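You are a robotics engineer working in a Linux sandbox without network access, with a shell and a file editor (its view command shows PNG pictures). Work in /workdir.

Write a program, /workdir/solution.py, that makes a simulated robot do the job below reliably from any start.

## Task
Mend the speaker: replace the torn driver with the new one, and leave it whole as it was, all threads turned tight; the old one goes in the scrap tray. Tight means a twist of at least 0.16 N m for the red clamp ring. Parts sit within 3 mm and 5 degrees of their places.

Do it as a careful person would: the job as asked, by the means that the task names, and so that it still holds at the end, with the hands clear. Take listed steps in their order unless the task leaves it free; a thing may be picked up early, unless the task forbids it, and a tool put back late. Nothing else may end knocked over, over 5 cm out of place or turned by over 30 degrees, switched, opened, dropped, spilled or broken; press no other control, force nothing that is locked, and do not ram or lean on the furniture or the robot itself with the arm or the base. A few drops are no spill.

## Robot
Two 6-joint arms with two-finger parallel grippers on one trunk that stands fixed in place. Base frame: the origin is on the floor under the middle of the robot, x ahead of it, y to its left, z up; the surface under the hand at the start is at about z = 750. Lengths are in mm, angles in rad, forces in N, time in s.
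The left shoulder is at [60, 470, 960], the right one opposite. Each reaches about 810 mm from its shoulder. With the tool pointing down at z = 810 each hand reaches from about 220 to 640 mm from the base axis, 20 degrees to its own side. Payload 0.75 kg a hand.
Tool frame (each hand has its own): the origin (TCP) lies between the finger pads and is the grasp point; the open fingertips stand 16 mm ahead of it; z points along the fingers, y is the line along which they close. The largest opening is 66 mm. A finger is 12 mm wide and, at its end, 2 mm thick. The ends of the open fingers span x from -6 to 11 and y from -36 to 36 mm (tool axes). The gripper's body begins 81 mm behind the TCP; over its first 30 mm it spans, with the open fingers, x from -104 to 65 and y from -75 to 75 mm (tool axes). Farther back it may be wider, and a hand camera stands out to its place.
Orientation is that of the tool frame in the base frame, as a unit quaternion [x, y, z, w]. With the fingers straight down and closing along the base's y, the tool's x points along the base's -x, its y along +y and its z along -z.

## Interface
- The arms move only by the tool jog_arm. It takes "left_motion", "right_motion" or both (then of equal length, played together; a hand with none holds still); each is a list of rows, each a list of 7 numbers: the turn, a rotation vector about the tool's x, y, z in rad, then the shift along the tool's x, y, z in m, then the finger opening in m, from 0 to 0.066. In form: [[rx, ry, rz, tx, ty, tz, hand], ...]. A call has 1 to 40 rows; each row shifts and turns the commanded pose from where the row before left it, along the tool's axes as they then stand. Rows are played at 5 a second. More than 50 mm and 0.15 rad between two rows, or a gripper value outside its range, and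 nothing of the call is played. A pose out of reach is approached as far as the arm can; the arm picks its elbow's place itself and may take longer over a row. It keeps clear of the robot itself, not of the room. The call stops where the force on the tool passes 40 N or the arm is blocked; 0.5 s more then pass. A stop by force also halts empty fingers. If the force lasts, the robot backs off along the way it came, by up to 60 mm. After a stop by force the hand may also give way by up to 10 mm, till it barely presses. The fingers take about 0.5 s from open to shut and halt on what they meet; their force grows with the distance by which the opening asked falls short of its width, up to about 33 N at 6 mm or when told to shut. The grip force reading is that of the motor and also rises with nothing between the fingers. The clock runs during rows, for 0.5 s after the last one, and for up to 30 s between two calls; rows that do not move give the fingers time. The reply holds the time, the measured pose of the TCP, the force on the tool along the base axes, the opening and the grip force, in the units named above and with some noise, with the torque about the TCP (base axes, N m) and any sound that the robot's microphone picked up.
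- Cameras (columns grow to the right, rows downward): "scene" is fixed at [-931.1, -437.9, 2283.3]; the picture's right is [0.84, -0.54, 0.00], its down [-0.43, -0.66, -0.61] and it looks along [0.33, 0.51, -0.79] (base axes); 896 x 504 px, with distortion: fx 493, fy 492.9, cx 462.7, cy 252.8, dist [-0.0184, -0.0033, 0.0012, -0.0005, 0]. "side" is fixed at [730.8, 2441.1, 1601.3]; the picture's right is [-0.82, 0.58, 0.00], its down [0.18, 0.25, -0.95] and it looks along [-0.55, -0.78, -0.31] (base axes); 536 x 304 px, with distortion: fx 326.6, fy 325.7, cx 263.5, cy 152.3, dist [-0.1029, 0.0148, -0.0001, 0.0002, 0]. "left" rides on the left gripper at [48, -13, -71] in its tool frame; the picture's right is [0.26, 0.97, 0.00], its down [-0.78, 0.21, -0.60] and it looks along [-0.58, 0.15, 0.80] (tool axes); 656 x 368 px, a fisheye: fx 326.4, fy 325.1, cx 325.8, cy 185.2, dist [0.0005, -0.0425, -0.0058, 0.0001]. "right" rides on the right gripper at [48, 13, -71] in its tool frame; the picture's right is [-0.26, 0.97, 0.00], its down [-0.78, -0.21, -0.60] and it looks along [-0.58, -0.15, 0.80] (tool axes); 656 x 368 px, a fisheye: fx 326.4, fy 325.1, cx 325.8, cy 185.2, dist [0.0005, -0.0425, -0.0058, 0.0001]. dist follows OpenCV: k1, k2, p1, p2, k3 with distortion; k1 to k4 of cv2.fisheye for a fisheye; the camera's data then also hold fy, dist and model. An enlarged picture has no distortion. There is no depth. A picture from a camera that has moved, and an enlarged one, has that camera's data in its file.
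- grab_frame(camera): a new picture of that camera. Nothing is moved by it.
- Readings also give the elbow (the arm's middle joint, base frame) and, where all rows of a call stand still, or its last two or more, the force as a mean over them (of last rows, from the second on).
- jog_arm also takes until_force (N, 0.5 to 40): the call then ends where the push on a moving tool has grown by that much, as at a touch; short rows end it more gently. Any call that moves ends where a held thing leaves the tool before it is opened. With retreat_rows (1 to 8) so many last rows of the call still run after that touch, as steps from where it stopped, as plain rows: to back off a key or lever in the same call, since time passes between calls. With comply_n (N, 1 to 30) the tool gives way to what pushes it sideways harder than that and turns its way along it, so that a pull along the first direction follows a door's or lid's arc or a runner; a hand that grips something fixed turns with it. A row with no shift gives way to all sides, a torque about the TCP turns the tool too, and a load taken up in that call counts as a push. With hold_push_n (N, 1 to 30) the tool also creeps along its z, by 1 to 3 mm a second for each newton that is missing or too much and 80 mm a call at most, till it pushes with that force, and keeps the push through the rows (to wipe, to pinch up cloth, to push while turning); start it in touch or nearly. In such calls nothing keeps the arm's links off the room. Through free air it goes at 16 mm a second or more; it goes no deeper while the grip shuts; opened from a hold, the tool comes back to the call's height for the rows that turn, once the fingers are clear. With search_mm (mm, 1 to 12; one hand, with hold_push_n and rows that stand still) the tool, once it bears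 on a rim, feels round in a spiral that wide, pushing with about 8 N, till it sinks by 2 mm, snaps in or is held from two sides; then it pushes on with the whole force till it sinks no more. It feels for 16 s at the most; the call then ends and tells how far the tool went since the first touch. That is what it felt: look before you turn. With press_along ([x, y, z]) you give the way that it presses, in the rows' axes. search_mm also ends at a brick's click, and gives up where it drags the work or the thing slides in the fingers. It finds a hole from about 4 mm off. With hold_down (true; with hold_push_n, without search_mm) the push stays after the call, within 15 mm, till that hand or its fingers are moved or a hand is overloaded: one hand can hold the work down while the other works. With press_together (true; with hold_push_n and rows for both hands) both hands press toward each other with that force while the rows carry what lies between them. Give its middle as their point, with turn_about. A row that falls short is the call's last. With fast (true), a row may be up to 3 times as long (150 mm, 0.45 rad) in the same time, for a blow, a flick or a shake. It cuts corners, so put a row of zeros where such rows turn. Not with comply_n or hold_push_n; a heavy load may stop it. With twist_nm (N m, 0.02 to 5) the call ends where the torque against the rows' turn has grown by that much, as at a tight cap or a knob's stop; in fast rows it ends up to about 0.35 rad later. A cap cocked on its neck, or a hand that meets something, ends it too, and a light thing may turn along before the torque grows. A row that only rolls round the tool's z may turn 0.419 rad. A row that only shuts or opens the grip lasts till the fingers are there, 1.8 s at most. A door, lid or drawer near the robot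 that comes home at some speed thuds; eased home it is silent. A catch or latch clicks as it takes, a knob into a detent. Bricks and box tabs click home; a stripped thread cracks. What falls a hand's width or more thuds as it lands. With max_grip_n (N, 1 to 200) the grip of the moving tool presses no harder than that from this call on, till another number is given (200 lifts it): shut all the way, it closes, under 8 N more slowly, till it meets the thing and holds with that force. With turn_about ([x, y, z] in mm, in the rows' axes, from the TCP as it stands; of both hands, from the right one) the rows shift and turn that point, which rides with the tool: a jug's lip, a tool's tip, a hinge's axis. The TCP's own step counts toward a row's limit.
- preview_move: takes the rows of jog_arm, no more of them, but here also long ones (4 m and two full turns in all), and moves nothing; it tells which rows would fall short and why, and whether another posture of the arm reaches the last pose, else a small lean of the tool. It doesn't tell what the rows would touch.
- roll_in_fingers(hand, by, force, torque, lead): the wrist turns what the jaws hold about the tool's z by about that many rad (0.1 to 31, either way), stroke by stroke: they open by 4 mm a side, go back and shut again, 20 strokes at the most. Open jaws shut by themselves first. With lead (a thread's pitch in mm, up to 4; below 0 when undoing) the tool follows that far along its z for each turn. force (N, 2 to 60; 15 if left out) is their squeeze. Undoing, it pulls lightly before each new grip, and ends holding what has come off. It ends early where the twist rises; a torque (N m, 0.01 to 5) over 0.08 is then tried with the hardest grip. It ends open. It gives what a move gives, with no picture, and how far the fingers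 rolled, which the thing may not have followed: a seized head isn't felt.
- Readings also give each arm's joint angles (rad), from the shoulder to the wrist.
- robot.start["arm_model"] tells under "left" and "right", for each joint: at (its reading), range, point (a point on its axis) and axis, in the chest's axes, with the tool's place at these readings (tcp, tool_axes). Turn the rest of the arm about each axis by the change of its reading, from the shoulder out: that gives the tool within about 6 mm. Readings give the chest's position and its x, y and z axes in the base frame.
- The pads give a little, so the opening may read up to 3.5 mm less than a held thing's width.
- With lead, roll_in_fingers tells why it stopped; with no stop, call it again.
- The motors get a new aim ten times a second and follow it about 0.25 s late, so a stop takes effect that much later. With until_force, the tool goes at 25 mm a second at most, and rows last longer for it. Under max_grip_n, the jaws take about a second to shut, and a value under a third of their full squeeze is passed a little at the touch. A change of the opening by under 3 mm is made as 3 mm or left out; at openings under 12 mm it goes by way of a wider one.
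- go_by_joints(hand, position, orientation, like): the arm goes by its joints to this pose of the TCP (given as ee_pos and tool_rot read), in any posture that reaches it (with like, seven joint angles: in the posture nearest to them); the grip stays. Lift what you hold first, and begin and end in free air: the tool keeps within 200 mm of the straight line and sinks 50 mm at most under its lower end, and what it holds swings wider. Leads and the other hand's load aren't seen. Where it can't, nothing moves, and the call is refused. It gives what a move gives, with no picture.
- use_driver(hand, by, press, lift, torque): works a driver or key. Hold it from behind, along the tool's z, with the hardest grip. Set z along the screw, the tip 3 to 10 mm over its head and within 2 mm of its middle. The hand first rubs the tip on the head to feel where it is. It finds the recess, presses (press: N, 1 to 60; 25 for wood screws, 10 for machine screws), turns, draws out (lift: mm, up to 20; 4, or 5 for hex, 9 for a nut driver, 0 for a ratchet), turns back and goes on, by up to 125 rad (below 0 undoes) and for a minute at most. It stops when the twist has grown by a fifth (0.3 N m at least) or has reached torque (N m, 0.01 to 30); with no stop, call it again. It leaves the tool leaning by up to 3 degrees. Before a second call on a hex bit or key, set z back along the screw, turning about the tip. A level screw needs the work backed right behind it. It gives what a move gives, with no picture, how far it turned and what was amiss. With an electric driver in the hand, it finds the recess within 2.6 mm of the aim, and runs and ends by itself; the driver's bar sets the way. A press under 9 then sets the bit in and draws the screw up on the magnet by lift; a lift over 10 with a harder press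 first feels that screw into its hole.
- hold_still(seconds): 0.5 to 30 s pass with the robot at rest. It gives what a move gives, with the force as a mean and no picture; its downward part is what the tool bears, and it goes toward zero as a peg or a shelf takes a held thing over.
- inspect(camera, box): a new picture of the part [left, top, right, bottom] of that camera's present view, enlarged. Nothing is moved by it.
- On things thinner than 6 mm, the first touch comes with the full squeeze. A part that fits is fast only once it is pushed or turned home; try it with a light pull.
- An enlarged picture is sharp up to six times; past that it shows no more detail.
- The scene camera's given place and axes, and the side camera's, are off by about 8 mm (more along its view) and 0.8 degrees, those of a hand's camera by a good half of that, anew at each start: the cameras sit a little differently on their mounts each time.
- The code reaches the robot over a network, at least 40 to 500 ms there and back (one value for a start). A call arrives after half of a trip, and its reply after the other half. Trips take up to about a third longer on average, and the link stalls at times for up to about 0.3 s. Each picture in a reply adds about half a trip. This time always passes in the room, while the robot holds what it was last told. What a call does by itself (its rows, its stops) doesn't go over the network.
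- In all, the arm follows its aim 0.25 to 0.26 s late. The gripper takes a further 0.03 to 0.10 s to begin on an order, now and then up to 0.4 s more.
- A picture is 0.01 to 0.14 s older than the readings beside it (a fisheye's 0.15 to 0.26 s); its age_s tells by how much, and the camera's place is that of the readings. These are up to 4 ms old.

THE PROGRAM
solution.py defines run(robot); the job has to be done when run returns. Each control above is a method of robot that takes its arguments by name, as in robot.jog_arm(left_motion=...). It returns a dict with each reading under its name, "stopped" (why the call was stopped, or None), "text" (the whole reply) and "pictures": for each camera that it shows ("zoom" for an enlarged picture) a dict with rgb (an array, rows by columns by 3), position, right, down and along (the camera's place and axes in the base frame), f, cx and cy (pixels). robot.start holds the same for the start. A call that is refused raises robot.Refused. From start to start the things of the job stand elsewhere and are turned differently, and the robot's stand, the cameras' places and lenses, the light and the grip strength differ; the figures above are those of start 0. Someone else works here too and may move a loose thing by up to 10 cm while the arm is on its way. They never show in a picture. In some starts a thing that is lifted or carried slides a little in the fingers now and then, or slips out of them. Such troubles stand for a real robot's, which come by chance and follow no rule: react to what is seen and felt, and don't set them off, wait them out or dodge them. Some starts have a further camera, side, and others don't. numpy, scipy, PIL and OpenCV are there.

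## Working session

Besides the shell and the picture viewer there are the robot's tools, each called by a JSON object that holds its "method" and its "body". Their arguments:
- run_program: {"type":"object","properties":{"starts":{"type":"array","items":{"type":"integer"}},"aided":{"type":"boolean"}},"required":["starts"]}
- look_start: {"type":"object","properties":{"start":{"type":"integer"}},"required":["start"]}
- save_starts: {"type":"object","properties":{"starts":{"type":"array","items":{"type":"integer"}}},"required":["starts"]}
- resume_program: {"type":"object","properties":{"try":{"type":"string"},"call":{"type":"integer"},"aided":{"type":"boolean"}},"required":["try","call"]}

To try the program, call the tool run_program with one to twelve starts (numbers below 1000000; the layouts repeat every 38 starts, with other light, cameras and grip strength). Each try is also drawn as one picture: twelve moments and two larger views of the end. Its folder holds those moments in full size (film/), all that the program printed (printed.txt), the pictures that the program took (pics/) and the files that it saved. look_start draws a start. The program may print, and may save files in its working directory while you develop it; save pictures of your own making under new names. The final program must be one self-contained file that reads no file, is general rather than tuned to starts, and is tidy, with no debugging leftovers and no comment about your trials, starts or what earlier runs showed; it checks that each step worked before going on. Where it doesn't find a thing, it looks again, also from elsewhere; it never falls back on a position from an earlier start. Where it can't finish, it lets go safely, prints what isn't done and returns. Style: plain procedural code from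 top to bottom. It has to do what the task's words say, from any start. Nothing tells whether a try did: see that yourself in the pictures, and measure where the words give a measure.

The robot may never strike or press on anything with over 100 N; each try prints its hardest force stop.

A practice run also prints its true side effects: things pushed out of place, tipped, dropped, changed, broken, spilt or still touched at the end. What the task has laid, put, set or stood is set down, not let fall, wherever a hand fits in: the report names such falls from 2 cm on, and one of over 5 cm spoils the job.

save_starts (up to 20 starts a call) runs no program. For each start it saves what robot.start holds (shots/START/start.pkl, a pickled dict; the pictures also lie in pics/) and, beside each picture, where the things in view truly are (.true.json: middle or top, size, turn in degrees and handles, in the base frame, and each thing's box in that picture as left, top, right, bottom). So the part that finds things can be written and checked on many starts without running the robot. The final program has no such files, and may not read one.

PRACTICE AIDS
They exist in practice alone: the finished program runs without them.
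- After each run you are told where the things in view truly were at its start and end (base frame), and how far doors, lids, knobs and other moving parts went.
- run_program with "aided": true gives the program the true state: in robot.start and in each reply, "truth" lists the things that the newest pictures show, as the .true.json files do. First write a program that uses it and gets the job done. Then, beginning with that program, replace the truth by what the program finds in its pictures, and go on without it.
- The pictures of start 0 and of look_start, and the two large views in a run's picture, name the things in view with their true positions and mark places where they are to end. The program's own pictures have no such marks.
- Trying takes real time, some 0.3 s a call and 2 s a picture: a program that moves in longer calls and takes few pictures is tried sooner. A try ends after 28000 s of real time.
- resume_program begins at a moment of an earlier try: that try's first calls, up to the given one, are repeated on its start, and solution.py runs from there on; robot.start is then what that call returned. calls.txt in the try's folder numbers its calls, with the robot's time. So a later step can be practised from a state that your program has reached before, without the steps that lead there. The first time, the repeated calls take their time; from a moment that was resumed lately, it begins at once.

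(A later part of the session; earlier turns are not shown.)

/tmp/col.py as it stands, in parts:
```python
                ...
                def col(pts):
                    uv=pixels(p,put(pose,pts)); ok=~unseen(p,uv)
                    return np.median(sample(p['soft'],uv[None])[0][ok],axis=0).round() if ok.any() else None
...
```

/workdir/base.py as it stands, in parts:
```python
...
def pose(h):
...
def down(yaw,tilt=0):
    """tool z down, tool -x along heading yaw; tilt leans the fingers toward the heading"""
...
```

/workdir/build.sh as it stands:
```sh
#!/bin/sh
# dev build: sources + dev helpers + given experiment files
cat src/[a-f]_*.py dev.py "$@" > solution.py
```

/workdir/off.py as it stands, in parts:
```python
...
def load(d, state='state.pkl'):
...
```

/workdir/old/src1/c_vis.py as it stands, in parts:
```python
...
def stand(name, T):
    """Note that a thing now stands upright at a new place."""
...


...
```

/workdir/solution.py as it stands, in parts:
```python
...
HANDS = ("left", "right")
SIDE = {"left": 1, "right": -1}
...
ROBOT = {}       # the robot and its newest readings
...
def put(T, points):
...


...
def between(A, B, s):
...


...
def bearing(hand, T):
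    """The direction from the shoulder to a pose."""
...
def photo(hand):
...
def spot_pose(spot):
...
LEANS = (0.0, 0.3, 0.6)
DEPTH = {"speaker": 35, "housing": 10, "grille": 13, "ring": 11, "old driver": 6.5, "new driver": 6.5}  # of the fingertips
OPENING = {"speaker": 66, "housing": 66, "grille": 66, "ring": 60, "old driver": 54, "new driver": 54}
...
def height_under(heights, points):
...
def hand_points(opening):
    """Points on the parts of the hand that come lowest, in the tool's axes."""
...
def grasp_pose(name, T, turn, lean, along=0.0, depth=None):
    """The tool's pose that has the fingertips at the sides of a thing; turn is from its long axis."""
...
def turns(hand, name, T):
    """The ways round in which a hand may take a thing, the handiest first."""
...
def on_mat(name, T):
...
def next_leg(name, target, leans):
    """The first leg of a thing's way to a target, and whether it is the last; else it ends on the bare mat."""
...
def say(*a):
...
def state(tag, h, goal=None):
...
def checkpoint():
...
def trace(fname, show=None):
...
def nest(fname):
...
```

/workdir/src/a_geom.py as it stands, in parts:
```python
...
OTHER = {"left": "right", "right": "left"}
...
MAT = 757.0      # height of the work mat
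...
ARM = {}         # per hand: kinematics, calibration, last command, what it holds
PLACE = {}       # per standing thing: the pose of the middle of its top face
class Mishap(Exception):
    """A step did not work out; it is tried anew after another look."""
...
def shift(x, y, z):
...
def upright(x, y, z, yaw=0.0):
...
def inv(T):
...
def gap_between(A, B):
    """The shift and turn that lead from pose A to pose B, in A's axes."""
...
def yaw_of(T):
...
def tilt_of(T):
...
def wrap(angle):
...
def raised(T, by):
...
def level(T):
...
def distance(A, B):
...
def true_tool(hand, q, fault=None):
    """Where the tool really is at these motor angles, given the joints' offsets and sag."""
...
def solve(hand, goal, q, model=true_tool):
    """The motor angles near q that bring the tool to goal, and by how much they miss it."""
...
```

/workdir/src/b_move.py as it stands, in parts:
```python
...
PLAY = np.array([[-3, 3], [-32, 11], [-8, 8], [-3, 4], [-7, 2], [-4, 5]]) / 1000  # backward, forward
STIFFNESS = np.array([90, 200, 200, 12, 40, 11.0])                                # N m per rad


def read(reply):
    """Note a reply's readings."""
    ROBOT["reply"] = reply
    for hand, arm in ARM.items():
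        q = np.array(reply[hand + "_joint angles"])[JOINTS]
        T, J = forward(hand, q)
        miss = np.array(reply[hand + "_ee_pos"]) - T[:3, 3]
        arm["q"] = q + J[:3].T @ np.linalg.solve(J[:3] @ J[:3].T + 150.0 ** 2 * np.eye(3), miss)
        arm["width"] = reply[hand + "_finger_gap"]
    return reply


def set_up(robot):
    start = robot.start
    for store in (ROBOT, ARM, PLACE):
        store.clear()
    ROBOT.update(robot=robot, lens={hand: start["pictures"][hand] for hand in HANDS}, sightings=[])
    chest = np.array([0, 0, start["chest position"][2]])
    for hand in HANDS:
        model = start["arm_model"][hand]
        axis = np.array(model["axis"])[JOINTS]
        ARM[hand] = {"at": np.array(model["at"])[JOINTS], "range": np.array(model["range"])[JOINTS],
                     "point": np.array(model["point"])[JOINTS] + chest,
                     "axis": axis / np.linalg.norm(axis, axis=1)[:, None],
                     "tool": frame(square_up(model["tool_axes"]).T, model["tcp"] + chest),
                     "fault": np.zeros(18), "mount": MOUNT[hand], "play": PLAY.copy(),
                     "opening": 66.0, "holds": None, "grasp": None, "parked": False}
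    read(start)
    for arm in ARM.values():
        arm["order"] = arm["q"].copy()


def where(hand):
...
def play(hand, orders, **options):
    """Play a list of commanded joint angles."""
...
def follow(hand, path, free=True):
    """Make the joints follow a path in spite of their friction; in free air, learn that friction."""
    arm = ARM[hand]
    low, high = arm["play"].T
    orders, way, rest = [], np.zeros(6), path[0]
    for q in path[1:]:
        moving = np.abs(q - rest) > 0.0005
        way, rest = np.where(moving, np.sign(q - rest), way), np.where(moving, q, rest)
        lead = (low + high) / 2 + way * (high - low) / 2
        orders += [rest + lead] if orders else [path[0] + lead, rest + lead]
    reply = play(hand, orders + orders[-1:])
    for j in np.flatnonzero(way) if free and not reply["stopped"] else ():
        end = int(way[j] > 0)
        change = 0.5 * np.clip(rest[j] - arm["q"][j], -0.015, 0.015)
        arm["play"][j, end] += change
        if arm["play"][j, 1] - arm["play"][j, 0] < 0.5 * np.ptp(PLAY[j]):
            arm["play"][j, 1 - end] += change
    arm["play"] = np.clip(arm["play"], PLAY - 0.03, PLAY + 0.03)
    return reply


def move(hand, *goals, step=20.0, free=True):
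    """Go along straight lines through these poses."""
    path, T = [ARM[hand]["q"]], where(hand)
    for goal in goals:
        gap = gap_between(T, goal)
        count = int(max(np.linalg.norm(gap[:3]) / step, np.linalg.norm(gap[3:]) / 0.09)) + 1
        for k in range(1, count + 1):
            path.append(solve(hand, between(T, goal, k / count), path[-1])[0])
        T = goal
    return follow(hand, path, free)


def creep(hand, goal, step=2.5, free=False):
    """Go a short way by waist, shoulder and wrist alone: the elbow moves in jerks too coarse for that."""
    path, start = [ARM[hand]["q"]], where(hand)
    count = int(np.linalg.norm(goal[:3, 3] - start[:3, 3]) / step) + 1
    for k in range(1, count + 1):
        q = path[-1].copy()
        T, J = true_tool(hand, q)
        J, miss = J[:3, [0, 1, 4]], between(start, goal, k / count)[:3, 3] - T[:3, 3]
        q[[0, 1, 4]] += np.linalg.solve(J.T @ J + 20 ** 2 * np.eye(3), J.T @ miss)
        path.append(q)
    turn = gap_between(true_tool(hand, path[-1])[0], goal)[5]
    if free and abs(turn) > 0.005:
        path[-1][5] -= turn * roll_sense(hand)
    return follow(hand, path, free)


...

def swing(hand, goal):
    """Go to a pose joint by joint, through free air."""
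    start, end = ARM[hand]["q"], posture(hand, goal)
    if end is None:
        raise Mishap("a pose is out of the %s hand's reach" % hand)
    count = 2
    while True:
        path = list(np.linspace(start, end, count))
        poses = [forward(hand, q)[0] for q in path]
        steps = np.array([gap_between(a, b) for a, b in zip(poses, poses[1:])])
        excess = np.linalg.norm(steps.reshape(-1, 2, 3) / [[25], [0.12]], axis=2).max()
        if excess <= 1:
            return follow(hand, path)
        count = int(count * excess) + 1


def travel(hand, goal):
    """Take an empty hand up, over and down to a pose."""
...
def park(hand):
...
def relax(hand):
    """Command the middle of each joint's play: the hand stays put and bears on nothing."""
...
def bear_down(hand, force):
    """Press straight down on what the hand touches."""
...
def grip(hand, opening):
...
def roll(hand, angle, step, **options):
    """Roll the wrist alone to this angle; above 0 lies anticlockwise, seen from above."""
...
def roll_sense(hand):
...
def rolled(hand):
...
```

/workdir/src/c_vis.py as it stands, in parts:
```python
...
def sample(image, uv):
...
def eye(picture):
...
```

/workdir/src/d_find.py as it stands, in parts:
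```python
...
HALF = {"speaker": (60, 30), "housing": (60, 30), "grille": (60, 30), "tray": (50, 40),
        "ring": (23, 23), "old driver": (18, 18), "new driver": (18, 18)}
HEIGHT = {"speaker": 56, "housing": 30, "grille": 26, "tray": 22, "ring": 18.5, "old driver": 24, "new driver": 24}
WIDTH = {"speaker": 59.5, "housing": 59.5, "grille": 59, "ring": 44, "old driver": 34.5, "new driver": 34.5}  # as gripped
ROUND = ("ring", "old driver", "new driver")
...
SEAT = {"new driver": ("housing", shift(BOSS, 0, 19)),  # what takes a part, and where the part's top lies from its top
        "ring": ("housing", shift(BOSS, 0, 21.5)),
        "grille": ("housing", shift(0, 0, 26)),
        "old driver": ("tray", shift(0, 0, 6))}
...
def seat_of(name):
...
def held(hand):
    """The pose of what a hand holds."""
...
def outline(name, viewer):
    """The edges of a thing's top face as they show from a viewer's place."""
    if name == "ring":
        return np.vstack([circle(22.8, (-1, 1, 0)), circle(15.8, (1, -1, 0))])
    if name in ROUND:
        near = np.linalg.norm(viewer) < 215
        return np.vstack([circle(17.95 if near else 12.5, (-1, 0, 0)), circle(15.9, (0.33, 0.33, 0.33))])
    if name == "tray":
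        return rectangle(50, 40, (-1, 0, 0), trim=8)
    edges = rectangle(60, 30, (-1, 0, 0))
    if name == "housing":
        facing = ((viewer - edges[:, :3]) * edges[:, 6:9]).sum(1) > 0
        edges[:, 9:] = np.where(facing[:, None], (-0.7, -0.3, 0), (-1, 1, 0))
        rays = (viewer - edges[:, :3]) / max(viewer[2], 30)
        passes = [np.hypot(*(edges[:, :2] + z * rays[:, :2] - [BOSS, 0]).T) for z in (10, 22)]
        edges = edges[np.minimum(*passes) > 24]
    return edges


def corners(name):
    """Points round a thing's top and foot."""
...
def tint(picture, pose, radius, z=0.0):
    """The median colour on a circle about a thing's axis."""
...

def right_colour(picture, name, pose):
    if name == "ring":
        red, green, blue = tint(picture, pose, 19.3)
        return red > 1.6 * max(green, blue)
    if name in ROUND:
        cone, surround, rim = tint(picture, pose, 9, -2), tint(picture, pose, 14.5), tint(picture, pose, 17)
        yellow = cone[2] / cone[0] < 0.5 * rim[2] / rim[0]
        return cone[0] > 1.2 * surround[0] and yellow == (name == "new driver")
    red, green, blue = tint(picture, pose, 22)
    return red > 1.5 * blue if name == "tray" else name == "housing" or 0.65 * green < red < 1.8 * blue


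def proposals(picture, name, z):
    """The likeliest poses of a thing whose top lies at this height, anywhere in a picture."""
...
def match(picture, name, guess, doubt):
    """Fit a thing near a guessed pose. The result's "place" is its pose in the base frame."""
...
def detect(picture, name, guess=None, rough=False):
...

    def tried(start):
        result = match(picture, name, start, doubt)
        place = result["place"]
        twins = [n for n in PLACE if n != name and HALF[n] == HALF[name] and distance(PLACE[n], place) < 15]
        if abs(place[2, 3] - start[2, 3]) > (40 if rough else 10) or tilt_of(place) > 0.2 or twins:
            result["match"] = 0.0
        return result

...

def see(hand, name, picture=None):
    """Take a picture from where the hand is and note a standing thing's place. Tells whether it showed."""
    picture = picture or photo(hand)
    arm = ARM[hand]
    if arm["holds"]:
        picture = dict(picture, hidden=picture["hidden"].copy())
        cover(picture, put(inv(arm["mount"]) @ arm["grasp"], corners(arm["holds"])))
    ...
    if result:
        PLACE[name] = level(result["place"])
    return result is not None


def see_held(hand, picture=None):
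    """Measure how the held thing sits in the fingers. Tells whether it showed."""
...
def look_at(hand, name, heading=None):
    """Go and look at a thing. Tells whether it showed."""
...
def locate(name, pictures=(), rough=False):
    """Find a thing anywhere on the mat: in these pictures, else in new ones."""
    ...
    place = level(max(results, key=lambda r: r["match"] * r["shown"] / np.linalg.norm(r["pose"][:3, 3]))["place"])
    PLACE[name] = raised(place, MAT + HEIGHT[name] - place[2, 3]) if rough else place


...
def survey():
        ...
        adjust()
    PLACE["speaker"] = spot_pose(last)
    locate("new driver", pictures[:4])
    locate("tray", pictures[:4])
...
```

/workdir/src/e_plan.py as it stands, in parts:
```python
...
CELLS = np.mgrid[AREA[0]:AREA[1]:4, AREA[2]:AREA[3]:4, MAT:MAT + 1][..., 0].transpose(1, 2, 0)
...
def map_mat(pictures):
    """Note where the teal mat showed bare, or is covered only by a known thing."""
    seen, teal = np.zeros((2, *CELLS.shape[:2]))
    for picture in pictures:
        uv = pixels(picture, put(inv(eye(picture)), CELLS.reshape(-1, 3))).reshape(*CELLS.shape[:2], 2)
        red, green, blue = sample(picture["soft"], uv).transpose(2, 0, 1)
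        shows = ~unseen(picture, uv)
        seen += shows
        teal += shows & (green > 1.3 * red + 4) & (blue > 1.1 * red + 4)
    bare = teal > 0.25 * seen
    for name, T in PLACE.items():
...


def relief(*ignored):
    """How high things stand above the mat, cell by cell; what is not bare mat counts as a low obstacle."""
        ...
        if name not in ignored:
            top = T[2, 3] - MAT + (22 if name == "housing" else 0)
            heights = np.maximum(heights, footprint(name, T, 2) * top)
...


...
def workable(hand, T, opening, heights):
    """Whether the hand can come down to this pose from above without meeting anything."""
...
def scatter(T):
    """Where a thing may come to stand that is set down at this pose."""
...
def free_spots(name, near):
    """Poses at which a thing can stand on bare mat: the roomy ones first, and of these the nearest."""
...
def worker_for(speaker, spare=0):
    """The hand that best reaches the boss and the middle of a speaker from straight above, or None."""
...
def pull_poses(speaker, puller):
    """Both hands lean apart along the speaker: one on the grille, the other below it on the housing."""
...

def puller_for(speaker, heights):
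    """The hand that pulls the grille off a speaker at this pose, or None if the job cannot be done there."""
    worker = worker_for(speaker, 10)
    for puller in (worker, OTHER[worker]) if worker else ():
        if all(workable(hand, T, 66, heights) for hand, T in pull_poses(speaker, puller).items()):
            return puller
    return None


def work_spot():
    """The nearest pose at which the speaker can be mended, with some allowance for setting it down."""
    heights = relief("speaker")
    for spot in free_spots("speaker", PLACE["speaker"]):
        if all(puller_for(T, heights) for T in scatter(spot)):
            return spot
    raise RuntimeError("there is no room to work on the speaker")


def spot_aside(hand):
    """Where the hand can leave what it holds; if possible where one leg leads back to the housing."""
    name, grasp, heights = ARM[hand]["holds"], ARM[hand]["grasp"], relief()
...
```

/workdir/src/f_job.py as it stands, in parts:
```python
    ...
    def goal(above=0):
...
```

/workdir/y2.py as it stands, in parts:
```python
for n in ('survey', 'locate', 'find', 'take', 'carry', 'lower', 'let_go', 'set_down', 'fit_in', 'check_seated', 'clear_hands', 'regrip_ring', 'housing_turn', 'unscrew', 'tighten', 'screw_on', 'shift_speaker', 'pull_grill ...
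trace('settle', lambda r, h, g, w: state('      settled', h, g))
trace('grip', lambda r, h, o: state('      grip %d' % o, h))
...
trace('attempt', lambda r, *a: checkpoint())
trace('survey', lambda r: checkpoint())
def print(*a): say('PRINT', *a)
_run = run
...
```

```bash
cd /workdir && sed -i 's/ok=~unseen(p,uv)/ok=~unseen(p,uv[None])[0]/' /tmp/col.py && timeout 200 python3 /tmp/col.py | awk 'NR%2==0'
```

```text
018_start0 5 speaker [81. 81. 81.] [ 49.  98. 103.]
018_start0 7 speaker [93. 94. 97.] [ 52. 101. 104.]
018_start0 9 speaker [128. 118. 115.] [ 70. 118. 116.]
018_start0 11 speaker [115. 104. 101.] [ 68. 125. 124.]
018_start0 13 speaker [121. 110. 106.] [ 69. 118. 112.]
018_start0 15 speaker [100. 100. 101.] [ 56. 103. 106.]
018_start0 19 housing [83. 75. 74.] [ 68. 119. 119.]
018_start0 25 housing [66. 59. 59.] [65. 52. 47.]
018_start0 31 housing [76. 68. 67.] [ 62. 105. 104.]
019_start22 4 speaker [120. 122. 121.] [ 66. 122. 122.]
019_start22 6 speaker [114. 116. 115.] [ 60. 115. 115.]
019_start22 8 speaker [128. 131. 130.] [ 70. 134. 134.]
019_start22 10 speaker [131. 131. 126.] [ 70. 135. 131.]
019_start22 12 speaker [133. 133. 130.] [ 79. 136. 132.]
019_start22 14 speaker [118. 120. 119.] [ 66. 121. 120.]
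019_start22 16 speaker [104. 104. 102.] [108. 110. 107.]
019_start22 24 housing [67. 65. 63.] [65. 96. 89.]
019_start22 41 housing [81. 82. 80.] [ 68. 139. 137.]
019_start22 46 housing [50. 48. 41.] [ 50. 101.  99.]
019_start22 51 housing [51. 42. 39.] [ 57. 107. 101.]
019_start22 60 housing [111. 116. 112.] [ 65. 119. 115.]
019_start33 4 speaker [123. 119. 117.] [ 62. 119. 121.]
019_start33 6 speaker [128. 124. 122.] [ 67. 126. 125.]
019_start33 8 speaker [113. 108. 105.] [ 70. 111. 108.]
019_start33 10 speaker [126. 124. 122.] [ 67. 127. 127.]
019_start33 12 speaker [127. 124. 123.] [ 75. 124. 122.]
019_start33 14 speaker [126. 121. 119.] [ 64. 126. 128.]
019_start33 18 speaker [128. 124. 121.] [ 66. 119. 119.]
019_start33 20 speaker [125. 122. 120.] [ 66. 124. 124.]
019_start33 24 housing [87. 75. 72.] [ 65. 124. 125.]
019_start33 32 housing [84. 74. 71.] [ 64. 119. 121.]
019_start33 42 housing [83. 73. 72.] [ 64. 122. 123.]
019_start33 49 housing [86. 78. 76.] [ 67. 125. 127.]
019_start33 57 housing [82. 73. 72.] [ 61. 117. 118.]
```

```bash
cd /workdir && cp -r src old/src_ctx3 && python3 - <<'E'
import re
def sub(path, old, new, count=1):
    s=open(path).read()
    assert old in s, (path, old[:60])
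    open(path,'w').write(s.replace(old,new,count))
# ---- moving
sub('src/b_move.py','''    reply = play(hand, orders + orders[-1:])
    for j in np.flatnonzero(way) if free and not reply["stopped"] else ():''','''    if play(hand, orders + orders[-1:])["stopped"]:
        raise Mishap("the %s hand ran into something" % hand)
    for j in np.flatnonzero(way) if free else ():''')
sub('src/b_move.py','''    arm["play"] = np.clip(arm["play"], PLAY - 0.03, PLAY + 0.03)
    return reply
''','''    arm["play"] = np.clip(arm["play"], PLAY - 0.03, PLAY + 0.03)
''')
s=open('src/b_move.py').read()
a=s.index('def creep('); b=s.index('def swing(')
s=s[:a]+'''def steer(hand, q, goal, joints):
    """The angles at which the tool has goal's position and turn about its z, if only these joints move."""
    q = q.copy()
    for _ in range(3):
        T, J = true_tool(hand, q)
        miss = np.r_[goal[:3, 3] - T[:3, 3], 100 * gap_between(T, goal)[5]]
        J = np.vstack([J[:3], 100 * T[:3, 2] @ J[3:]])[:, joints]
        q[joints] += np.linalg.solve(J.T @ J + 20 ** 2 * np.eye(len(joints)), J.T @ miss)
    return q


def short_way(hand, q, goal, step=2.5):
    """A straight path that leaves out the elbow, whose jerks are too coarse for fine work."""
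    start = true_tool(hand, q)[0]
    count = int(np.linalg.norm(goal[:3, 3] - start[:3, 3]) / step) + 1
    return list(np.linspace(q, steer(hand, q, goal, FINE), count + 1))


def creep(hand, goal, free=False):
    follow(hand, short_way(hand, ARM[hand]["q"], goal), free)


def settle(hand, goal, within, height=2.5):
    """Correct a hand in free air until it is this close to the goal sideways, and in height."""
    for rounds in range(6):
        T = where(hand)
        above, turn = T[2, 3] - goal[2, 3], np.abs(gap_between(T, goal)[3:])
        if above > 8 and rounds:
            raise Mishap("the hand came down on something")
        if turn[:2].max() > 0.03:
            move(hand, goal, step=5)
        elif distance(T, goal) > within or abs(above) > height or turn[2] > 0.01:
            creep(hand, raised(goal, above) if abs(above) < height else goal, free=True)
        else:
            break


def shoulder_to(hand, q, z):
    """The angles at which the tool is at this height, if only the shoulder moves."""
    q = q.copy()
    for _ in range(3):
        T, J = true_tool(hand, q)
        q[1] += (z - T[2, 3]) / J[2, 1]
    return q


def thread_through(hand, gate, depth):
    """Pass exactly through a pose, by the shoulder alone once the other joints are set, and go on straight down."""
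    arm, z = ARM[hand], gate[2, 3]
    q = solve(hand, gate, arm["q"])[0]
    move(hand, true_tool(hand, shoulder_to(hand, q, z + 7))[0], step=5)
    for _ in range(8):
        miss = gap_between(true_tool(hand, shoulder_to(hand, arm["q"], z))[0], gate)
        if np.hypot(*miss[:2]) < 0.5 and abs(miss[5]) < 0.006:
            break
        q = steer(hand, arm["q"], gate, FINE)
        q[1] = arm["q"][1] if where(hand)[2, 3] > z + 3.5 else shoulder_to(hand, q, z + 7)[1]
        follow(hand, [arm["q"], q])
    arc = list(np.linspace(arm["q"], shoulder_to(hand, arm["q"], z - 3), 6))
    follow(hand, arc[:-1] + short_way(hand, arc[-1], raised(gate, -depth)), free=False)


'''+s[b:]
s=s.replace('''STIFFNESS = np.array([90, 200, 200, 12, 40, 11.0])                                # N m per rad
''','''STIFFNESS = np.array([90, 200, 200, 12, 40, 11.0])                                # N m per rad
FINE = [0, 1, 4, 5]                                                               # waist, shoulder, wrist, roll
''')
s=s.replace('    return follow(hand, path, free)\n','    follow(hand, path, free)\n')
open('src/b_move.py','w').write(s)

# ---- finding
sub('src/d_find.py','''    red, green, blue = tint(picture, pose, 22)
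    return red > 1.5 * blue if name == "tray" else name == "housing" or 0.65 * green < red < 1.8 * blue
''','''    if name == "housing":
        return tint(picture, pose @ shift(25, 0, 0), 20)[1] < 0.85 * mat_green(picture)
    red, green, blue = tint(picture, pose, 22)
    return red > 1.5 * blue if name == "tray" else 0.65 * green < red < 1.8 * blue
''')
sub('src/d_find.py','''def right_colour(''','''def teal(colours):
    red, green, blue = np.moveaxis(colours, -1, 0)
    return (green > 1.3 * red + 4) & (blue > 1.1 * red + 4)


def mat_green(picture):
    """How bright the mat shows in a picture."""
    colours = picture["soft"][::4, ::4]
    return np.percentile(np.r_[colours[teal(colours), 1], 255], 70)


def right_colour(''')
s=open('src/d_find.py').read()
a=s.index('    def tried(start):'); b=s.index('def see(')
s=s[:a]+'''    def tried(start, least):
        result = match(picture, name, start, doubt)
        place = result["place"]
        twins = [other for other, T in PLACE.items() if other != name and HALF[other] == HALF[name]
                 and distance(T, place) < 1.6 * HALF[name][1] and abs(T[2, 3] - place[2, 3]) < 15]
        off = abs(place[2, 3] - start[2, 3]) > (40 if rough else 10) or tilt_of(place) > 0.2
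        return [] if off or twins or result["match"] < least else [result]

    results = [] if guess is None else tried(guess, 0.5)
    if not results or results[0]["match"] < 0.8:
        results += [result for z in heights for start in proposals(picture, name, z) for result in tried(start, 0.66)]
    best = max(results, key=lambda r: r["match"] * r["shown"] ** 0.3, default=None)
    if best and guess is not None:
        turn = wrap(yaw_of(guess) - yaw_of(best["place"]))
        turn = turn if name in ROUND else np.pi * (abs(turn) > np.pi / 2)
        best["pose"], best["place"] = [best[key] @ upright(0, 0, 0, turn) for key in ("pose", "place")]
    return best


def lies_on(name, host):
    """Whether a thing lies on or in another."""
    x, y, _ = np.abs(gap_between(PLACE[host], PLACE[name])[:3])
    return name != host and x < HALF[host][0] and y < HALF[host][1] and PLACE[name][2, 3] > PLACE[host][2, 3]


def note(name, T):
    """Note a thing's place; what lies on it goes with it."""
    for rider in [rider for rider in PLACE if name in PLACE and lies_on(rider, name) and name in ("housing", "tray")]:
        PLACE[rider] = T @ inv(PLACE[name]) @ PLACE[rider]
    PLACE[name] = T


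'''+s[b:]
s=s.replace('''        PLACE[name] = level(result["place"])
    return result is not None''','''        note(name, level(result["place"]))
    return result is not None''')
s=s.replace('''    PLACE[name] = raised(place, MAT + HEIGHT[name] - place[2, 3]) if rough else place''','''    note(name, raised(place, MAT + HEIGHT[name] - place[2, 3]) if rough else place)''')
open('src/d_find.py','w').write(s)

# ---- planning
sub('src/e_plan.py','''    seen, teal = np.zeros((2, *CELLS.shape[:2]))''','''    seen, bare = np.zeros((2, *CELLS.shape[:2]))''')
sub('src/e_plan.py','''        red, green, blue = sample(picture["soft"], uv).transpose(2, 0, 1)
''','')
sub('src/e_plan.py','''        teal += shows & (green > 1.3 * red + 4) & (blue > 1.1 * red + 4)
    bare = teal > 0.25 * seen''','''        bare += shows & teal(sample(picture["soft"], uv))
    bare = bare > 0.25 * seen''')
s=open('src/e_plan.py').read()
a=s.index('def puller_for('); b=s.index('def spot_aside(')
s=s[:a]+'''def puller_for(speaker, heights):
    """The hand that pulls the grille off a speaker at this pose, or None if the job cannot be done there."""
    worker = worker_for(speaker, 10)
    for puller in (worker, OTHER[worker]) if worker else ():
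        if all(workable(hand, T, 66, heights) for hand, T in pull_poses(speaker, puller).items()):
            return puller
    return None


def work_spot(name):
    """The nearest pose at which the speaker or its housing is in comfortable reach."""
    heights = relief(name)
    for spare in (55, 35, 10):
        for spot in free_spots(name, PLACE[name]):
            if all(worker_for(T, spare) and (name == "housing" or puller_for(T, heights)) for T in scatter(spot)):
                return spot
    raise RuntimeError("there is no room to work on the speaker")


'''+s[b:]
open('src/e_plan.py','w').write(s)
E
grep -n -i -E "pop|click|sound|heard" runs/019_start22/log.txt | head; python3 - <<'E'
import pickle
R=pickle.load(open('/workdir/runs/019_start22/rec.pkl','rb'))
print(set(k for r in R for k in r))
for r in R:
    if r.get('sound') or r.get('sounds') or r.get('heard'): print(r['call'], r.get('sound'), r.get('sounds'), r.get('heard'))
E
```

```text
57:   #65 jog_arm None ['heard: pop']
{'order', 'right_finger_gap', 'left_torque', 'left_finger_gap', 'right_elbow', 'left_joint angles', 'left_mean force', 'left_tool_rot', 'left_force', 'stops so far', 'heard', 'chest position', 'right_tool_rot', 'call', 'right_mean force', 'chest axes', 'left_finger_force', 'stopped in row 10 (left hand)', 'time', 'n', 'right_joint angles', 'stopped', 'truth', 'stopped in row 6 (left hand)', 'left_ee_pos', 'right_ee_pos', "left joints allow a turn about the tool's z of", 'right_finger_force', "right joints allow a turn about the tool's z of", 'right_force', 'stopped in row 9 (left hand)', 'left_elbow', 'right_torque'}
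65 None None pop
```

```bash
cd /workdir && python3 - <<'E'
s=open('src/b_move.py').read()
s=s.replace('''    ROBOT["reply"] = reply
''','''    ROBOT["reply"] = reply
    ROBOT["heard"] += str(reply.get("heard", ""))
''')
s=s.replace("sightings=[])",'sightings=[], heard="")')
open('src/b_move.py','w').write(s)
E
cat > src/f_job.py <<'E'


# ---------------------------------------------------------------- taking and laying

def has_moved(name, before):
    return distance(before, PLACE[name]) > 15 or abs(wrap(yaw_of(before) - yaw_of(PLACE[name]))) > 0.15


def find(hand, name, heading=None):
    """Look at a thing where it should stand. If it stands elsewhere, the step has to be planned anew."""
    before = PLACE[name]
    if not look_at(hand, name, heading):
        locate(name)
    if has_moved(name, before):
        raise Mishap("the %s has moved" % name)


def confirm(hand, name, picture=None):
    """Measure a thing anew from where the hand is."""
    before = PLACE[name]
    if not see(hand, name, picture) or has_moved(name, before):
        raise Mishap("the %s is not where it was" % name)


def shut(hand, name):
    if abs(grip(hand, 0) - WIDTH[name]) > 2.5:
        raise Mishap("the fingers missed the %s" % name)


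def come_round(hand, goal, above):
    """Line the open fingers up this far above a grasp and lower them to it."""
    move(hand, raised(goal, above), step=8)
    settle(hand, raised(goal, above), 1.2, 4)
    move(hand, goal, step=4, free=False)
    if where(hand)[2, 3] > goal[2, 3] + 6:
        raise Mishap("the fingers came down on something")
    settle(hand, goal, 0.9, 2)


def reach_for(hand, name, turn, lean):
    """Bring the open fingers to the sides of a thing."""
    def goal():
        return grasp_pose(name, PLACE[name], turn, lean)

    ARM[hand]["opening"] = OPENING[name]
    find(hand, name, yaw_of(PLACE[name]) + turn)
    travel(hand, raised(goal(), DEPTH[name] + 25))
    confirm(hand, name)
    come_round(hand, goal(), DEPTH[name] + 9)


def note_grasp(hand, name):
    riders = {rider: inv(PLACE[name]) @ PLACE[rider] for rider in PLACE if lies_on(rider, name)}
    for rider in riders:
        del PLACE[rider]
    ARM[hand].update(holds=name, grasp=inv(where(hand)) @ PLACE.pop(name), riders=riders)
    see_held(hand)


def note_release(hand, T):
    arm = ARM[hand]
    PLACE[arm["holds"]], arm["holds"] = T, None
    PLACE.update({rider: T @ seat for rider, seat in arm["riders"].items()})


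def holding_at(hand, T):
    """The tool's pose that has the held thing at this pose."""
    return T @ inv(ARM[hand]["grasp"])


def carry(hand, target):
    """Bring the held thing over a pose, low, but clear of all that stands on the way."""
    arm, start, heights = ARM[hand], held(hand), relief()
    points = np.vstack([corners(arm["holds"]) * [size, size, 1] for size in (0.4, 0.8, 1.15)]
                       + [put(inv(arm["grasp"]), hand_points(arm["width"]))])
    length = max(distance(start, target), 60 * abs(wrap(yaw_of(target) - yaw_of(start))))
    way = [level(between(start, target, s)) for s in np.linspace(0, 1, int(length / 10) + 2)]
    clear = MAT + 10 + np.array([(height_under(heights, put(T, points)) - points[:, 2]).max() for T in way])
    steps = np.abs(np.arange(len(way))[:, None] - np.arange(len(way)))
    tops = (clear - 7 * np.maximum(0, steps - 2)).max(1)
    if start[2, 3] < tops[0] - 3:
        move(hand, raised(where(hand), tops[0] - start[2, 3]), step=5, free=False)
    move(hand, *[holding_at(hand, raised(T, top - T[2, 3])) for T, top in zip(way[1:], tops[1:])], step=15)


def let_go(hand):
    name = ARM[hand]["holds"]
    note_release(hand, level(held(hand)))
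    relax(hand)
    grip(hand, OPENING[name])
    move(hand, raised(where(hand), DEPTH[name] + 12), step=4)


def set_down(hand, spot):
    """Stand the held thing on the mat, or in the tray."""
    name = ARM[hand]["holds"]
    carry(hand, spot)
    see_held(hand)
    move(hand, holding_at(hand, raised(spot, 8)), step=5)
    move(hand, holding_at(hand, raised(spot, -7)), step=2.5, free=False)
    if held(hand)[2, 3] > spot[2, 3] + 5:
        raise Mishap("something lies where the %s was to stand" % name)
    let_go(hand)


def target_of(hand):
    """The seat of the held part; a round one keeps the turn that suits the arm."""
    name = ARM[hand]["holds"]
    seat, T = seat_of(name), held(hand)
    return upright(*seat[:3, 3], yaw_of(T) + wrap(bearing(hand, seat) - bearing(hand, T))) if name in ROUND else seat


def fit_in(hand, entry, rest):
    """Lower the held part into its seat. It meets that at the height entry above it and comes to lie at rest."""
    name = ARM[hand]["holds"]
    for x, y in ((0, 0), (0, 0), (1.2, 0), (-1.2, 0), (0, 1.2), (0, -1.2), (0, 0)):
        carry(hand, shift(x, y, 0) @ target_of(hand) @ view_past(hand))
        picture = photo(hand)
        see_held(hand, picture)
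        confirm(hand, "housing", picture)
        target = shift(x, y, 0) @ target_of(hand)
        if name not in ROUND:
            carry(hand, target)
        thread_through(hand, holding_at(hand, raised(target, entry)), entry - rest + 6)
        if held(hand)[2, 3] < target[2, 3] + (entry + rest) / 2:
            return
    raise Mishap("the %s does not go in" % name)


def view_past(hand):
    """Where, from its seat, the held part lets the camera see the housing."""
    if ARM[hand]["holds"] in ROUND:
        return np.eye(4)
    return shift(0, 72 * SIDE[hand] * np.sign(ARM[hand]["grasp"][1, 1]), 0)


def fetch(name, target, leans):
    """Take a thing with a hand that reaches the target, handing it on by way of the mat if need be."""
    for _ in range(4):
        (hand, lean, turn, stop), last = next_leg(name, target(), leans)
        if last and name in SEAT:
            find(hand, SEAT[name][0])
        reach_for(hand, name, turn, lean)
        shut(hand, name)
        note_grasp(hand, name)
        if last:
            return hand
        set_down(hand, stop)
    raise Mishap("the %s cannot be brought within reach" % name)


def is_seated(name, within):
    return name in PLACE and (np.abs(gap_between(seat_of(name), PLACE[name])[:3]) < within).all()


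def check_seated(hand, name, within):
    """See that a part lies in its seat."""
    picture = photo(hand)
    host = SEAT[name][0]
    if not (see(hand, host, picture) and see(hand, name, picture)):
        find(hand, host)
        find(hand, name)
    if not is_seated(name, within):
        raise Mishap("the %s does not lie in its place" % name)


def clear_hands():
    """Put down what the hands hold, open them and take them out of the way. Looks for what has slipped out."""
    lost = []
    for hand in sorted(HANDS, key=lambda hand: -where(hand)[2, 3]):
        arm = ARM[hand]
        name = arm["holds"]
        if name and arm["width"] < WIDTH[name] - 5:
            lost.append(name)
            note_release(hand, upright(*held(hand)[:2, 3], MAT + HEIGHT[name], yaw_of(held(hand))))
        if not arm["holds"] and not arm["parked"]:
            relax(hand)
            grip(hand, 66)
            park(hand)
    for hand in HANDS:
        if ARM[hand]["holds"]:
            set_down(hand, spot_aside(hand))
            park(hand)
    for name in lost:
        locate(name)


# ---------------------------------------------------------------- the ring's thread

STROKE = 2.7   # the wrist rolls this far either way
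FREE = 4.8     # the ring rests this far above its seat where its thread begins
PITCH = 1.5


def regrip_ring(hand, angle):
    """Open the fingers round the ring on the boss, roll to this angle and grip it about its middle."""
    relax(hand)
    if ARM[hand]["opening"] == 0:
        grip(hand, 55)
    roll(hand, angle, 0.35)
    confirm(hand, "ring")
    T = where(hand)
    settle(hand, grasp_pose("ring", PLACE["ring"], np.arctan2(-T[0, 1], T[1, 1]) - yaw_of(PLACE["ring"]), 0), 0.8, 2)
    shut(hand, "ring")


def twist(hand):
    """The torque that the wrist's roll bears, beyond its friction."""
    return abs(ROBOT["reply"][hand + "_torque"][2]) - 0.05


def housing_turn(hand):
    """By how much the housing has turned on the mat since it was last seen."""
    before = PLACE["housing"]
    see(hand, "housing")
    return wrap(yaw_of(PLACE["housing"]) - yaw_of(before))


def lifts_off(hand):
    """Try whether the gripped ring comes away without the housing."""
    start, housing, ring = where(hand), PLACE["housing"], PLACE["ring"]
    move(hand, raised(start, 8), step=2, free=False)
    picture = photo(hand)
    PLACE["ring"] = raised(ring, 8)
    if see(hand, "housing", picture) and see(hand, "ring", picture):
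        if PLACE["ring"][2, 3] > seat_of("ring")[2, 3] + FREE + 3.5:
            return True
    move(hand, start, step=2, free=False)
    note("housing", housing)
    PLACE["ring"] = ring
    return False


def unscrew(hand):
    """Undo the ring and lift it off. Pressing down keeps the housing from turning along."""
    regrip_ring(hand, -STROKE)
    for force in (12, 17, 23):
        bear_down(hand, force)
        roll(hand, rolled(hand) + 0.7, 0.07)
        if abs(housing_turn(hand)) < 0.1 and twist(hand) < 0.15:
            break
    else:
        raise Mishap("the ring does not come loose")
    for stroke in range(8):
        if stroke:
            regrip_ring(hand, -STROKE)
        bear_down(hand, 3)
        roll(hand, STROKE, 0.3)
        ROBOT["undone"] += 2 * STROKE
        if ROBOT["undone"] > 2 * np.pi * FREE / PITCH and lifts_off(hand):
            note_grasp(hand, "ring")
            move(hand, raised(where(hand), 20), step=4, free=False)
            roll(hand, 0, 0.3)
            return
    raise Mishap("the ring does not come off")


def tighten(hand):
    """Under a firm press, wind the wrist on in small steps. Tells whether the ring took the full twist."""
    bear_down(hand, 16)
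    while rolled(hand) > -STROKE:
        before = twist(hand)
        roll(hand, ARM[hand]["order"][5] * roll_sense(hand) - np.clip(0.5 * (0.3 - before), 0.015, 0.1), 0.02)
        if twist(hand) > 0.26:
            return True
        if twist(hand) < 0.03:
            break
    return False


def screw_on(hand):
    """Run the gripped ring down its thread and turn it tight."""
    quick = 2 * np.pi * (held_ring_height() / PITCH - 0.9)
    for stroke in range(10):
        if stroke:
            regrip_ring(hand, STROKE)
        bear_down(hand, 7)
        start = rolled(hand)
        stopped = quick > 0 and roll(hand, max(-STROKE, start - quick), 0.25, twist_nm=0.1)["stopped"]
        quick -= start - rolled(hand)
        if not stopped and rolled(hand) > 0.1 - STROKE:
            quick = 0
            stopped = roll(hand, -STROKE, 0.06, twist_nm=0.06)["stopped"]
        if stopped and rolled(hand) < 0.8 - STROKE:
            regrip_ring(hand, 0)
        if stopped and tighten(hand):
            return
    raise Mishap("the ring does not get tight")


def held_ring_height():
    return min(FREE, PLACE["ring"][2, 3] - seat_of("ring")[2, 3])


# ---------------------------------------------------------------- the steps
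# Each step does what is left of it, so that it can be begun anew after a mishap.

def bring(name, target):
    hand = fetch(name, lambda: target, LEANS)
    set_down(hand, target)
    find(hand, name)


def housing_hand():
    """The hand that works on the housing, which is first brought within its reach if need be."""
    if not worker_for(PLACE["housing"]):
        bring("housing", work_spot("housing"))
    hand = worker_for(PLACE["housing"])
    if not hand:
        raise Mishap("the housing is out of reach")
    return hand


def pull_grille():
    """Hold the housing down with one hand and pull the grille off with the other. Gives that hand."""
    if not (worker_for(PLACE["speaker"], 30) and puller_for(PLACE["speaker"], relief("speaker"))):
        bring("speaker", work_spot("speaker"))
    puller = puller_for(PLACE["speaker"], relief("speaker"))
    if not puller:
        raise Mishap("the speaker is not within reach of both hands")
    holder = OTHER[puller]
    find(holder, "speaker")
    for hand, above in ((holder, 48), (puller, 20)):
        ARM[hand]["opening"] = 66
        travel(hand, raised(pull_poses(PLACE["speaker"], puller)[hand] @ shift(0, 0, -70), 25))
        confirm(hand, "speaker")
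        come_round(hand, pull_poses(PLACE["speaker"], puller)[hand], above)
        shut(hand, "speaker")
    grasp = inv(where(puller)) @ PLACE["speaker"]
    start = {hand: where(hand) for hand in HANDS}
    for lift in range(4, 37, 4):
        move(puller, raised(start[puller], lift), step=2, free=False)
        rise = {hand: where(hand)[2, 3] - start[hand][2, 3] for hand in HANDS}
        if rise[puller] - rise[holder] > 7:
            break
    if rise[puller] - rise[holder] <= 7 or ARM[puller]["width"] < WIDTH["grille"] - 5:
        raise Mishap("the grille does not come off")
    PLACE["housing"] = raised(PLACE.pop("speaker"), -HEIGHT["grille"])
    PLACE["old driver"], PLACE["ring"] = seat_of("new driver"), seat_of("ring")
    ARM[puller].update(holds="grille", grasp=grasp, riders={})
    away = start[puller][:3, 2] * [-1, -1, 0]
    up = raised(start[puller], 31)
    move(puller, up, step=4, free=False)
    move(puller, shift(*70 * away / np.linalg.norm(away)) @ up, step=8)
    relax(holder)
    grip(holder, 66)
    move(holder, raised(where(holder), 45), step=5)
    park(holder)
    see_held(puller)
    return puller


def put_aside(name):
    """Take a part that has come to lie on the housing off it."""
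    if not on_mat(name, PLACE[name]):
        hand = fetch(name, lambda: PLACE[name], LEANS)
        set_down(hand, spot_aside(hand))


def remove_grille():
    if "speaker" in PLACE:
        hand = pull_grille()
        set_down(hand, spot_aside(hand))
    put_aside("grille")


def remove_ring():
    if is_seated("ring", (3, 3, FREE + 3)):
        hand = housing_hand()
        find(hand, "housing")
        reach_for(hand, "ring", turns(hand, "ring", PLACE["ring"])[0], 0)
        unscrew(hand)
        set_down(hand, spot_aside(hand))
    put_aside("ring")


def scrap_old_driver():
    if not is_seated("old driver", (36, 26, 12)):
        hand = fetch("old driver", lambda: seat_of("old driver"), LEANS)
        carry(hand, target_of(hand))
        confirm(hand, "tray")
        set_down(hand, target_of(hand))
        check_seated(hand, "old driver", (36, 26, 12))


def insert_new_driver():
    if not is_seated("new driver", (2, 2, 2.5)):
        housing_hand()
        hand = fetch("new driver", lambda: seat_of("new driver"), LEANS[:1])
        fit_in(hand, 15, 0)
        let_go(hand)
        check_seated(hand, "new driver", (2, 2, 2.5))


def refit_ring():
    hand = housing_hand()
    if is_seated("ring", (3, 3, FREE + 3)):
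        find(hand, "housing")
        reach_for(hand, "ring", turns(hand, "ring", PLACE["ring"])[0], 0)
        shut(hand, "ring")
    else:
        hand = fetch("ring", lambda: seat_of("ring"), LEANS[:1])
        fit_in(hand, 15.5, FREE)
        note_release(hand, level(held(hand)))
    screw_on(hand)
    relax(hand)
    grip(hand, 55)
    move(hand, raised(where(hand), 25), step=4)
    check_seated(hand, "ring", (2, 2, 1.5))


def refit_grille():
    housing_hand()
    hand = fetch("grille", lambda: seat_of("grille"), LEANS[:1])
    fit_in(hand, 8, 2)
    ROBOT["heard"] = ""
    for force in (10, 17, 24):
        bear_down(hand, force)
    let_go(hand)
    PLACE["speaker"] = PLACE.pop("grille")
    for name in ("housing", "ring", "new driver"):
        del PLACE[name]
    find(hand, "speaker")


def return_speaker():
    """Stand the speaker where it stood at first."""
    home = ROBOT["home"]
    for _ in range(3):
        if distance(PLACE["speaker"], home) < 15 and abs(wrap(yaw_of(PLACE["speaker"]) - yaw_of(home))) < 0.15:
            return
        bring("speaker", home)


def attempt(step):
    for tries in range(7):
        try:
            if tries:
                clear_hands()
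            return step()
        except Mishap as mishap:
            print("Once more:", mishap)
    raise RuntimeError("seven attempts have failed")


def run(robot):
    set_up(robot)
    steps = {"look over the mat": survey,
             "take the grille off": remove_grille,
             "take the clamp ring off": remove_ring,
             "put the torn driver in the scrap tray": scrap_old_driver,
             "put the new driver in": insert_new_driver,
             "screw the clamp ring tight": refit_ring,
             "press the grille on": refit_grille,
             "put the speaker back": return_speaker,
             "clear the hands": clear_hands}
    for k, step in enumerate(steps.values()):
        try:
            attempt(step)
        except (RuntimeError, robot.Refused) as reason:
            print("Stopped: %s. Not done: %s." % (reason, ", ".join(list(steps)[k:])))
            try:
                attempt(clear_hands)
            except (RuntimeError, robot.Refused) as reason:
                print("The hands are not clear: %s." % reason)
            return
    print("The speaker is mended.")
E
python3 - <<'E'
s=open('/workdir/src/b_move.py').read()
s=s.replace('heard="")','heard="", undone=0.0)')
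open('/workdir/src/b_move.py','w').write(s)
s=open('/workdir/src/d_find.py').read()
s=s.replace('''    PLACE["speaker"] = spot_pose(last)
''','''    PLACE["speaker"] = ROBOT["home"] = spot_pose(last)
''')
open('/workdir/src/d_find.py','w').write(s)
s=open('/workdir/y2.py').read()
a=s.index("for n in ('survey'"); b=s.index("trace('settle'")
s=s[:a]+"for n in ('survey', 'locate', 'find', 'reach_for', 'carry', 'let_go', 'set_down', 'fit_in', 'check_seated', 'clear_hands', 'regrip_ring', 'housing_turn', 'unscrew', 'lifts_off', 'tighten', 'screw_on', 'bring', 'pull_grille', 'remove_grille', 'remove_ring', 'scrap_old_driver', 'insert_new_driver', 'refit_ring', 'refit_grille', 'return_speaker', 'next_leg', 'spot_aside', 'work_spot', 'thread_through'): nest(n)\n"+s[b:]
s=s.replace("lambda r, h, g, w: state('      settled', h, g)","lambda r, h, g, *w: state('      settled', h, g)")
s=s.replace("trace('survey', lambda r: checkpoint())\n","trace('thread_through', lambda r, h, g, d: state('      through', h, g))\n")
s=s.replace("def print(*a): say('PRINT', *a)","import builtins\ndef print(*a): say('PRINT', *a); builtins.print('#%d' % ROBOT.get('calls', 0), *a)")
open('/workdir/y2.py','w').write(s)
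E
./build.sh y2.py && python3 -c "import solution" && python3 -m pyflakes solution.py 2>/dev/null | head
```

```text
(no output)
```

```bash
cd /workdir && sed -i 's/(22 if name == "housing" else 0)/(10 if name == "housing" else 0)/' src/e_plan.py && ./build.sh y2.py
```

```text
(no output)
```

{"method": "run_program", "body": {"starts": [22,33], "aided": true}}

```text
start 22: the program ran to its end; ended at 1003 s after 509 calls; force stops 0; side effects: none; picture: runs/022_start22/film.png
truly, at the start (base frame, mm): black speaker housing middle [413.0, 30.0, 777.0], turned -80.0 degrees; new driver middle [328.0, 63.0, 769.0], turned -101.0 degrees; grey speaker grille middle [413.0, 30.0, 800.0], turned -80.0 degrees; scrap top [418.0, -215.0, 761.0], turned -90.0 degrees; scrap tray middle [418.0, -215.0, 768.0], turned -90.0 degrees; teal kit board middle [448.0, -5.0, 758.0], turned -90.0 degrees
truly, at the end (base frame, mm): black speaker housing middle [350.0, -86.0, 777.0], turned -88.0 degrees; new driver middle [349.0, -63.0, 794.0], turned -119.0 degrees; red clamp ring middle [350.0, -64.0, 800.0], turned -71.0 degrees; grey speaker grille middle [450.0, -77.0, 770.0], turned -88.0 degrees; torn driver middle [419.0, -212.0, 773.0], turned -104.0 degrees; scrap top [418.0, -215.0, 761.0], turned -90.0 degrees; scrap tray middle [418.0, -215.0, 768.0], turned -90.0 degrees; teal kit board middle [448.0, -5.0, 758.0], turned -90.0 degrees; yellow cloth middle [704.0, 422.0, 772.0], its own corners [[594.0, 391.0, 751.0], [717.0, 386.0, 751.0], [748.0, 503.0, 751.0], [675.0, 368.0, 772.0]], 18% lying open
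#338 Once more: the housing is not where it was
#364 Once more: the housing is not where it was
#388 Once more: the housing is not where it was
#419 Once more: the housing is not where it was
#445 Once more: the housing is not where it was
#473 Once more: the housing is not where it was
#500 Once more: the housing is not where it was
#500 Stopped: seven attempts have failed. Not done: press the grille on, put the speaker back, clear the hands.

start 33: the program ran to its end; ended at 908 s after 493 calls; force stops 0; side effects: none; picture: runs/022_start33/film.png
truly, at the start (base frame, mm): black speaker housing middle [405.0, -137.0, 777.0], turned -116.0 degrees; new driver middle [317.0, 13.0, 769.0], turned -79.0 degrees; grey speaker grille middle [405.0, -137.0, 800.0], turned -116.0 degrees; scrap top [408.0, -306.0, 761.0], turned -90.0 degrees; scrap tray middle [408.0, -306.0, 768.0], turned -90.0 degrees; teal kit board middle [438.0, -96.0, 758.0], turned -90.0 degrees; leaflet middle [741.0, -113.0, 883.0], turned -88.0 degrees
truly, at the end (base frame, mm): black speaker housing middle [381.0, -138.0, 777.0], turned -83.0 degrees; new driver middle [378.0, -116.0, 794.0], turned -94.0 degrees; red clamp ring middle [379.0, -116.0, 800.0], turned -161.0 degrees; grey speaker grille middle [531.0, -141.0, 770.0], turned -82.0 degrees; torn driver middle [409.0, -306.0, 773.0], turned -103.0 degrees; scrap top [409.0, -306.0, 761.0], turned -90.0 degrees; scrap tray middle [409.0, -306.0, 768.0], turned -90.0 degrees; teal kit board middle [438.0, -96.0, 758.0], turned -90.0 degrees; yellow cloth middle [704.0, 322.0, 772.0], its own corners [[594.0, 291.0, 751.0], [718.0, 285.0, 751.0], [748.0, 402.0, 751.0], [675.0, 268.0, 772.0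]], 18% lying open
#306 Once more: the housing is not where it was
#341 Once more: the housing is not where it was
#373 Once more: the housing is not where it was
#398 Once more: the housing is not where it was
#425 Once more: the housing is not where it was
#454 Once more: the housing is not where it was
#484 Once more: the housing is not where it was
#484 Stopped: seven attempts have failed. Not done: press the grille on, put the speaker back, clear the hands.
```

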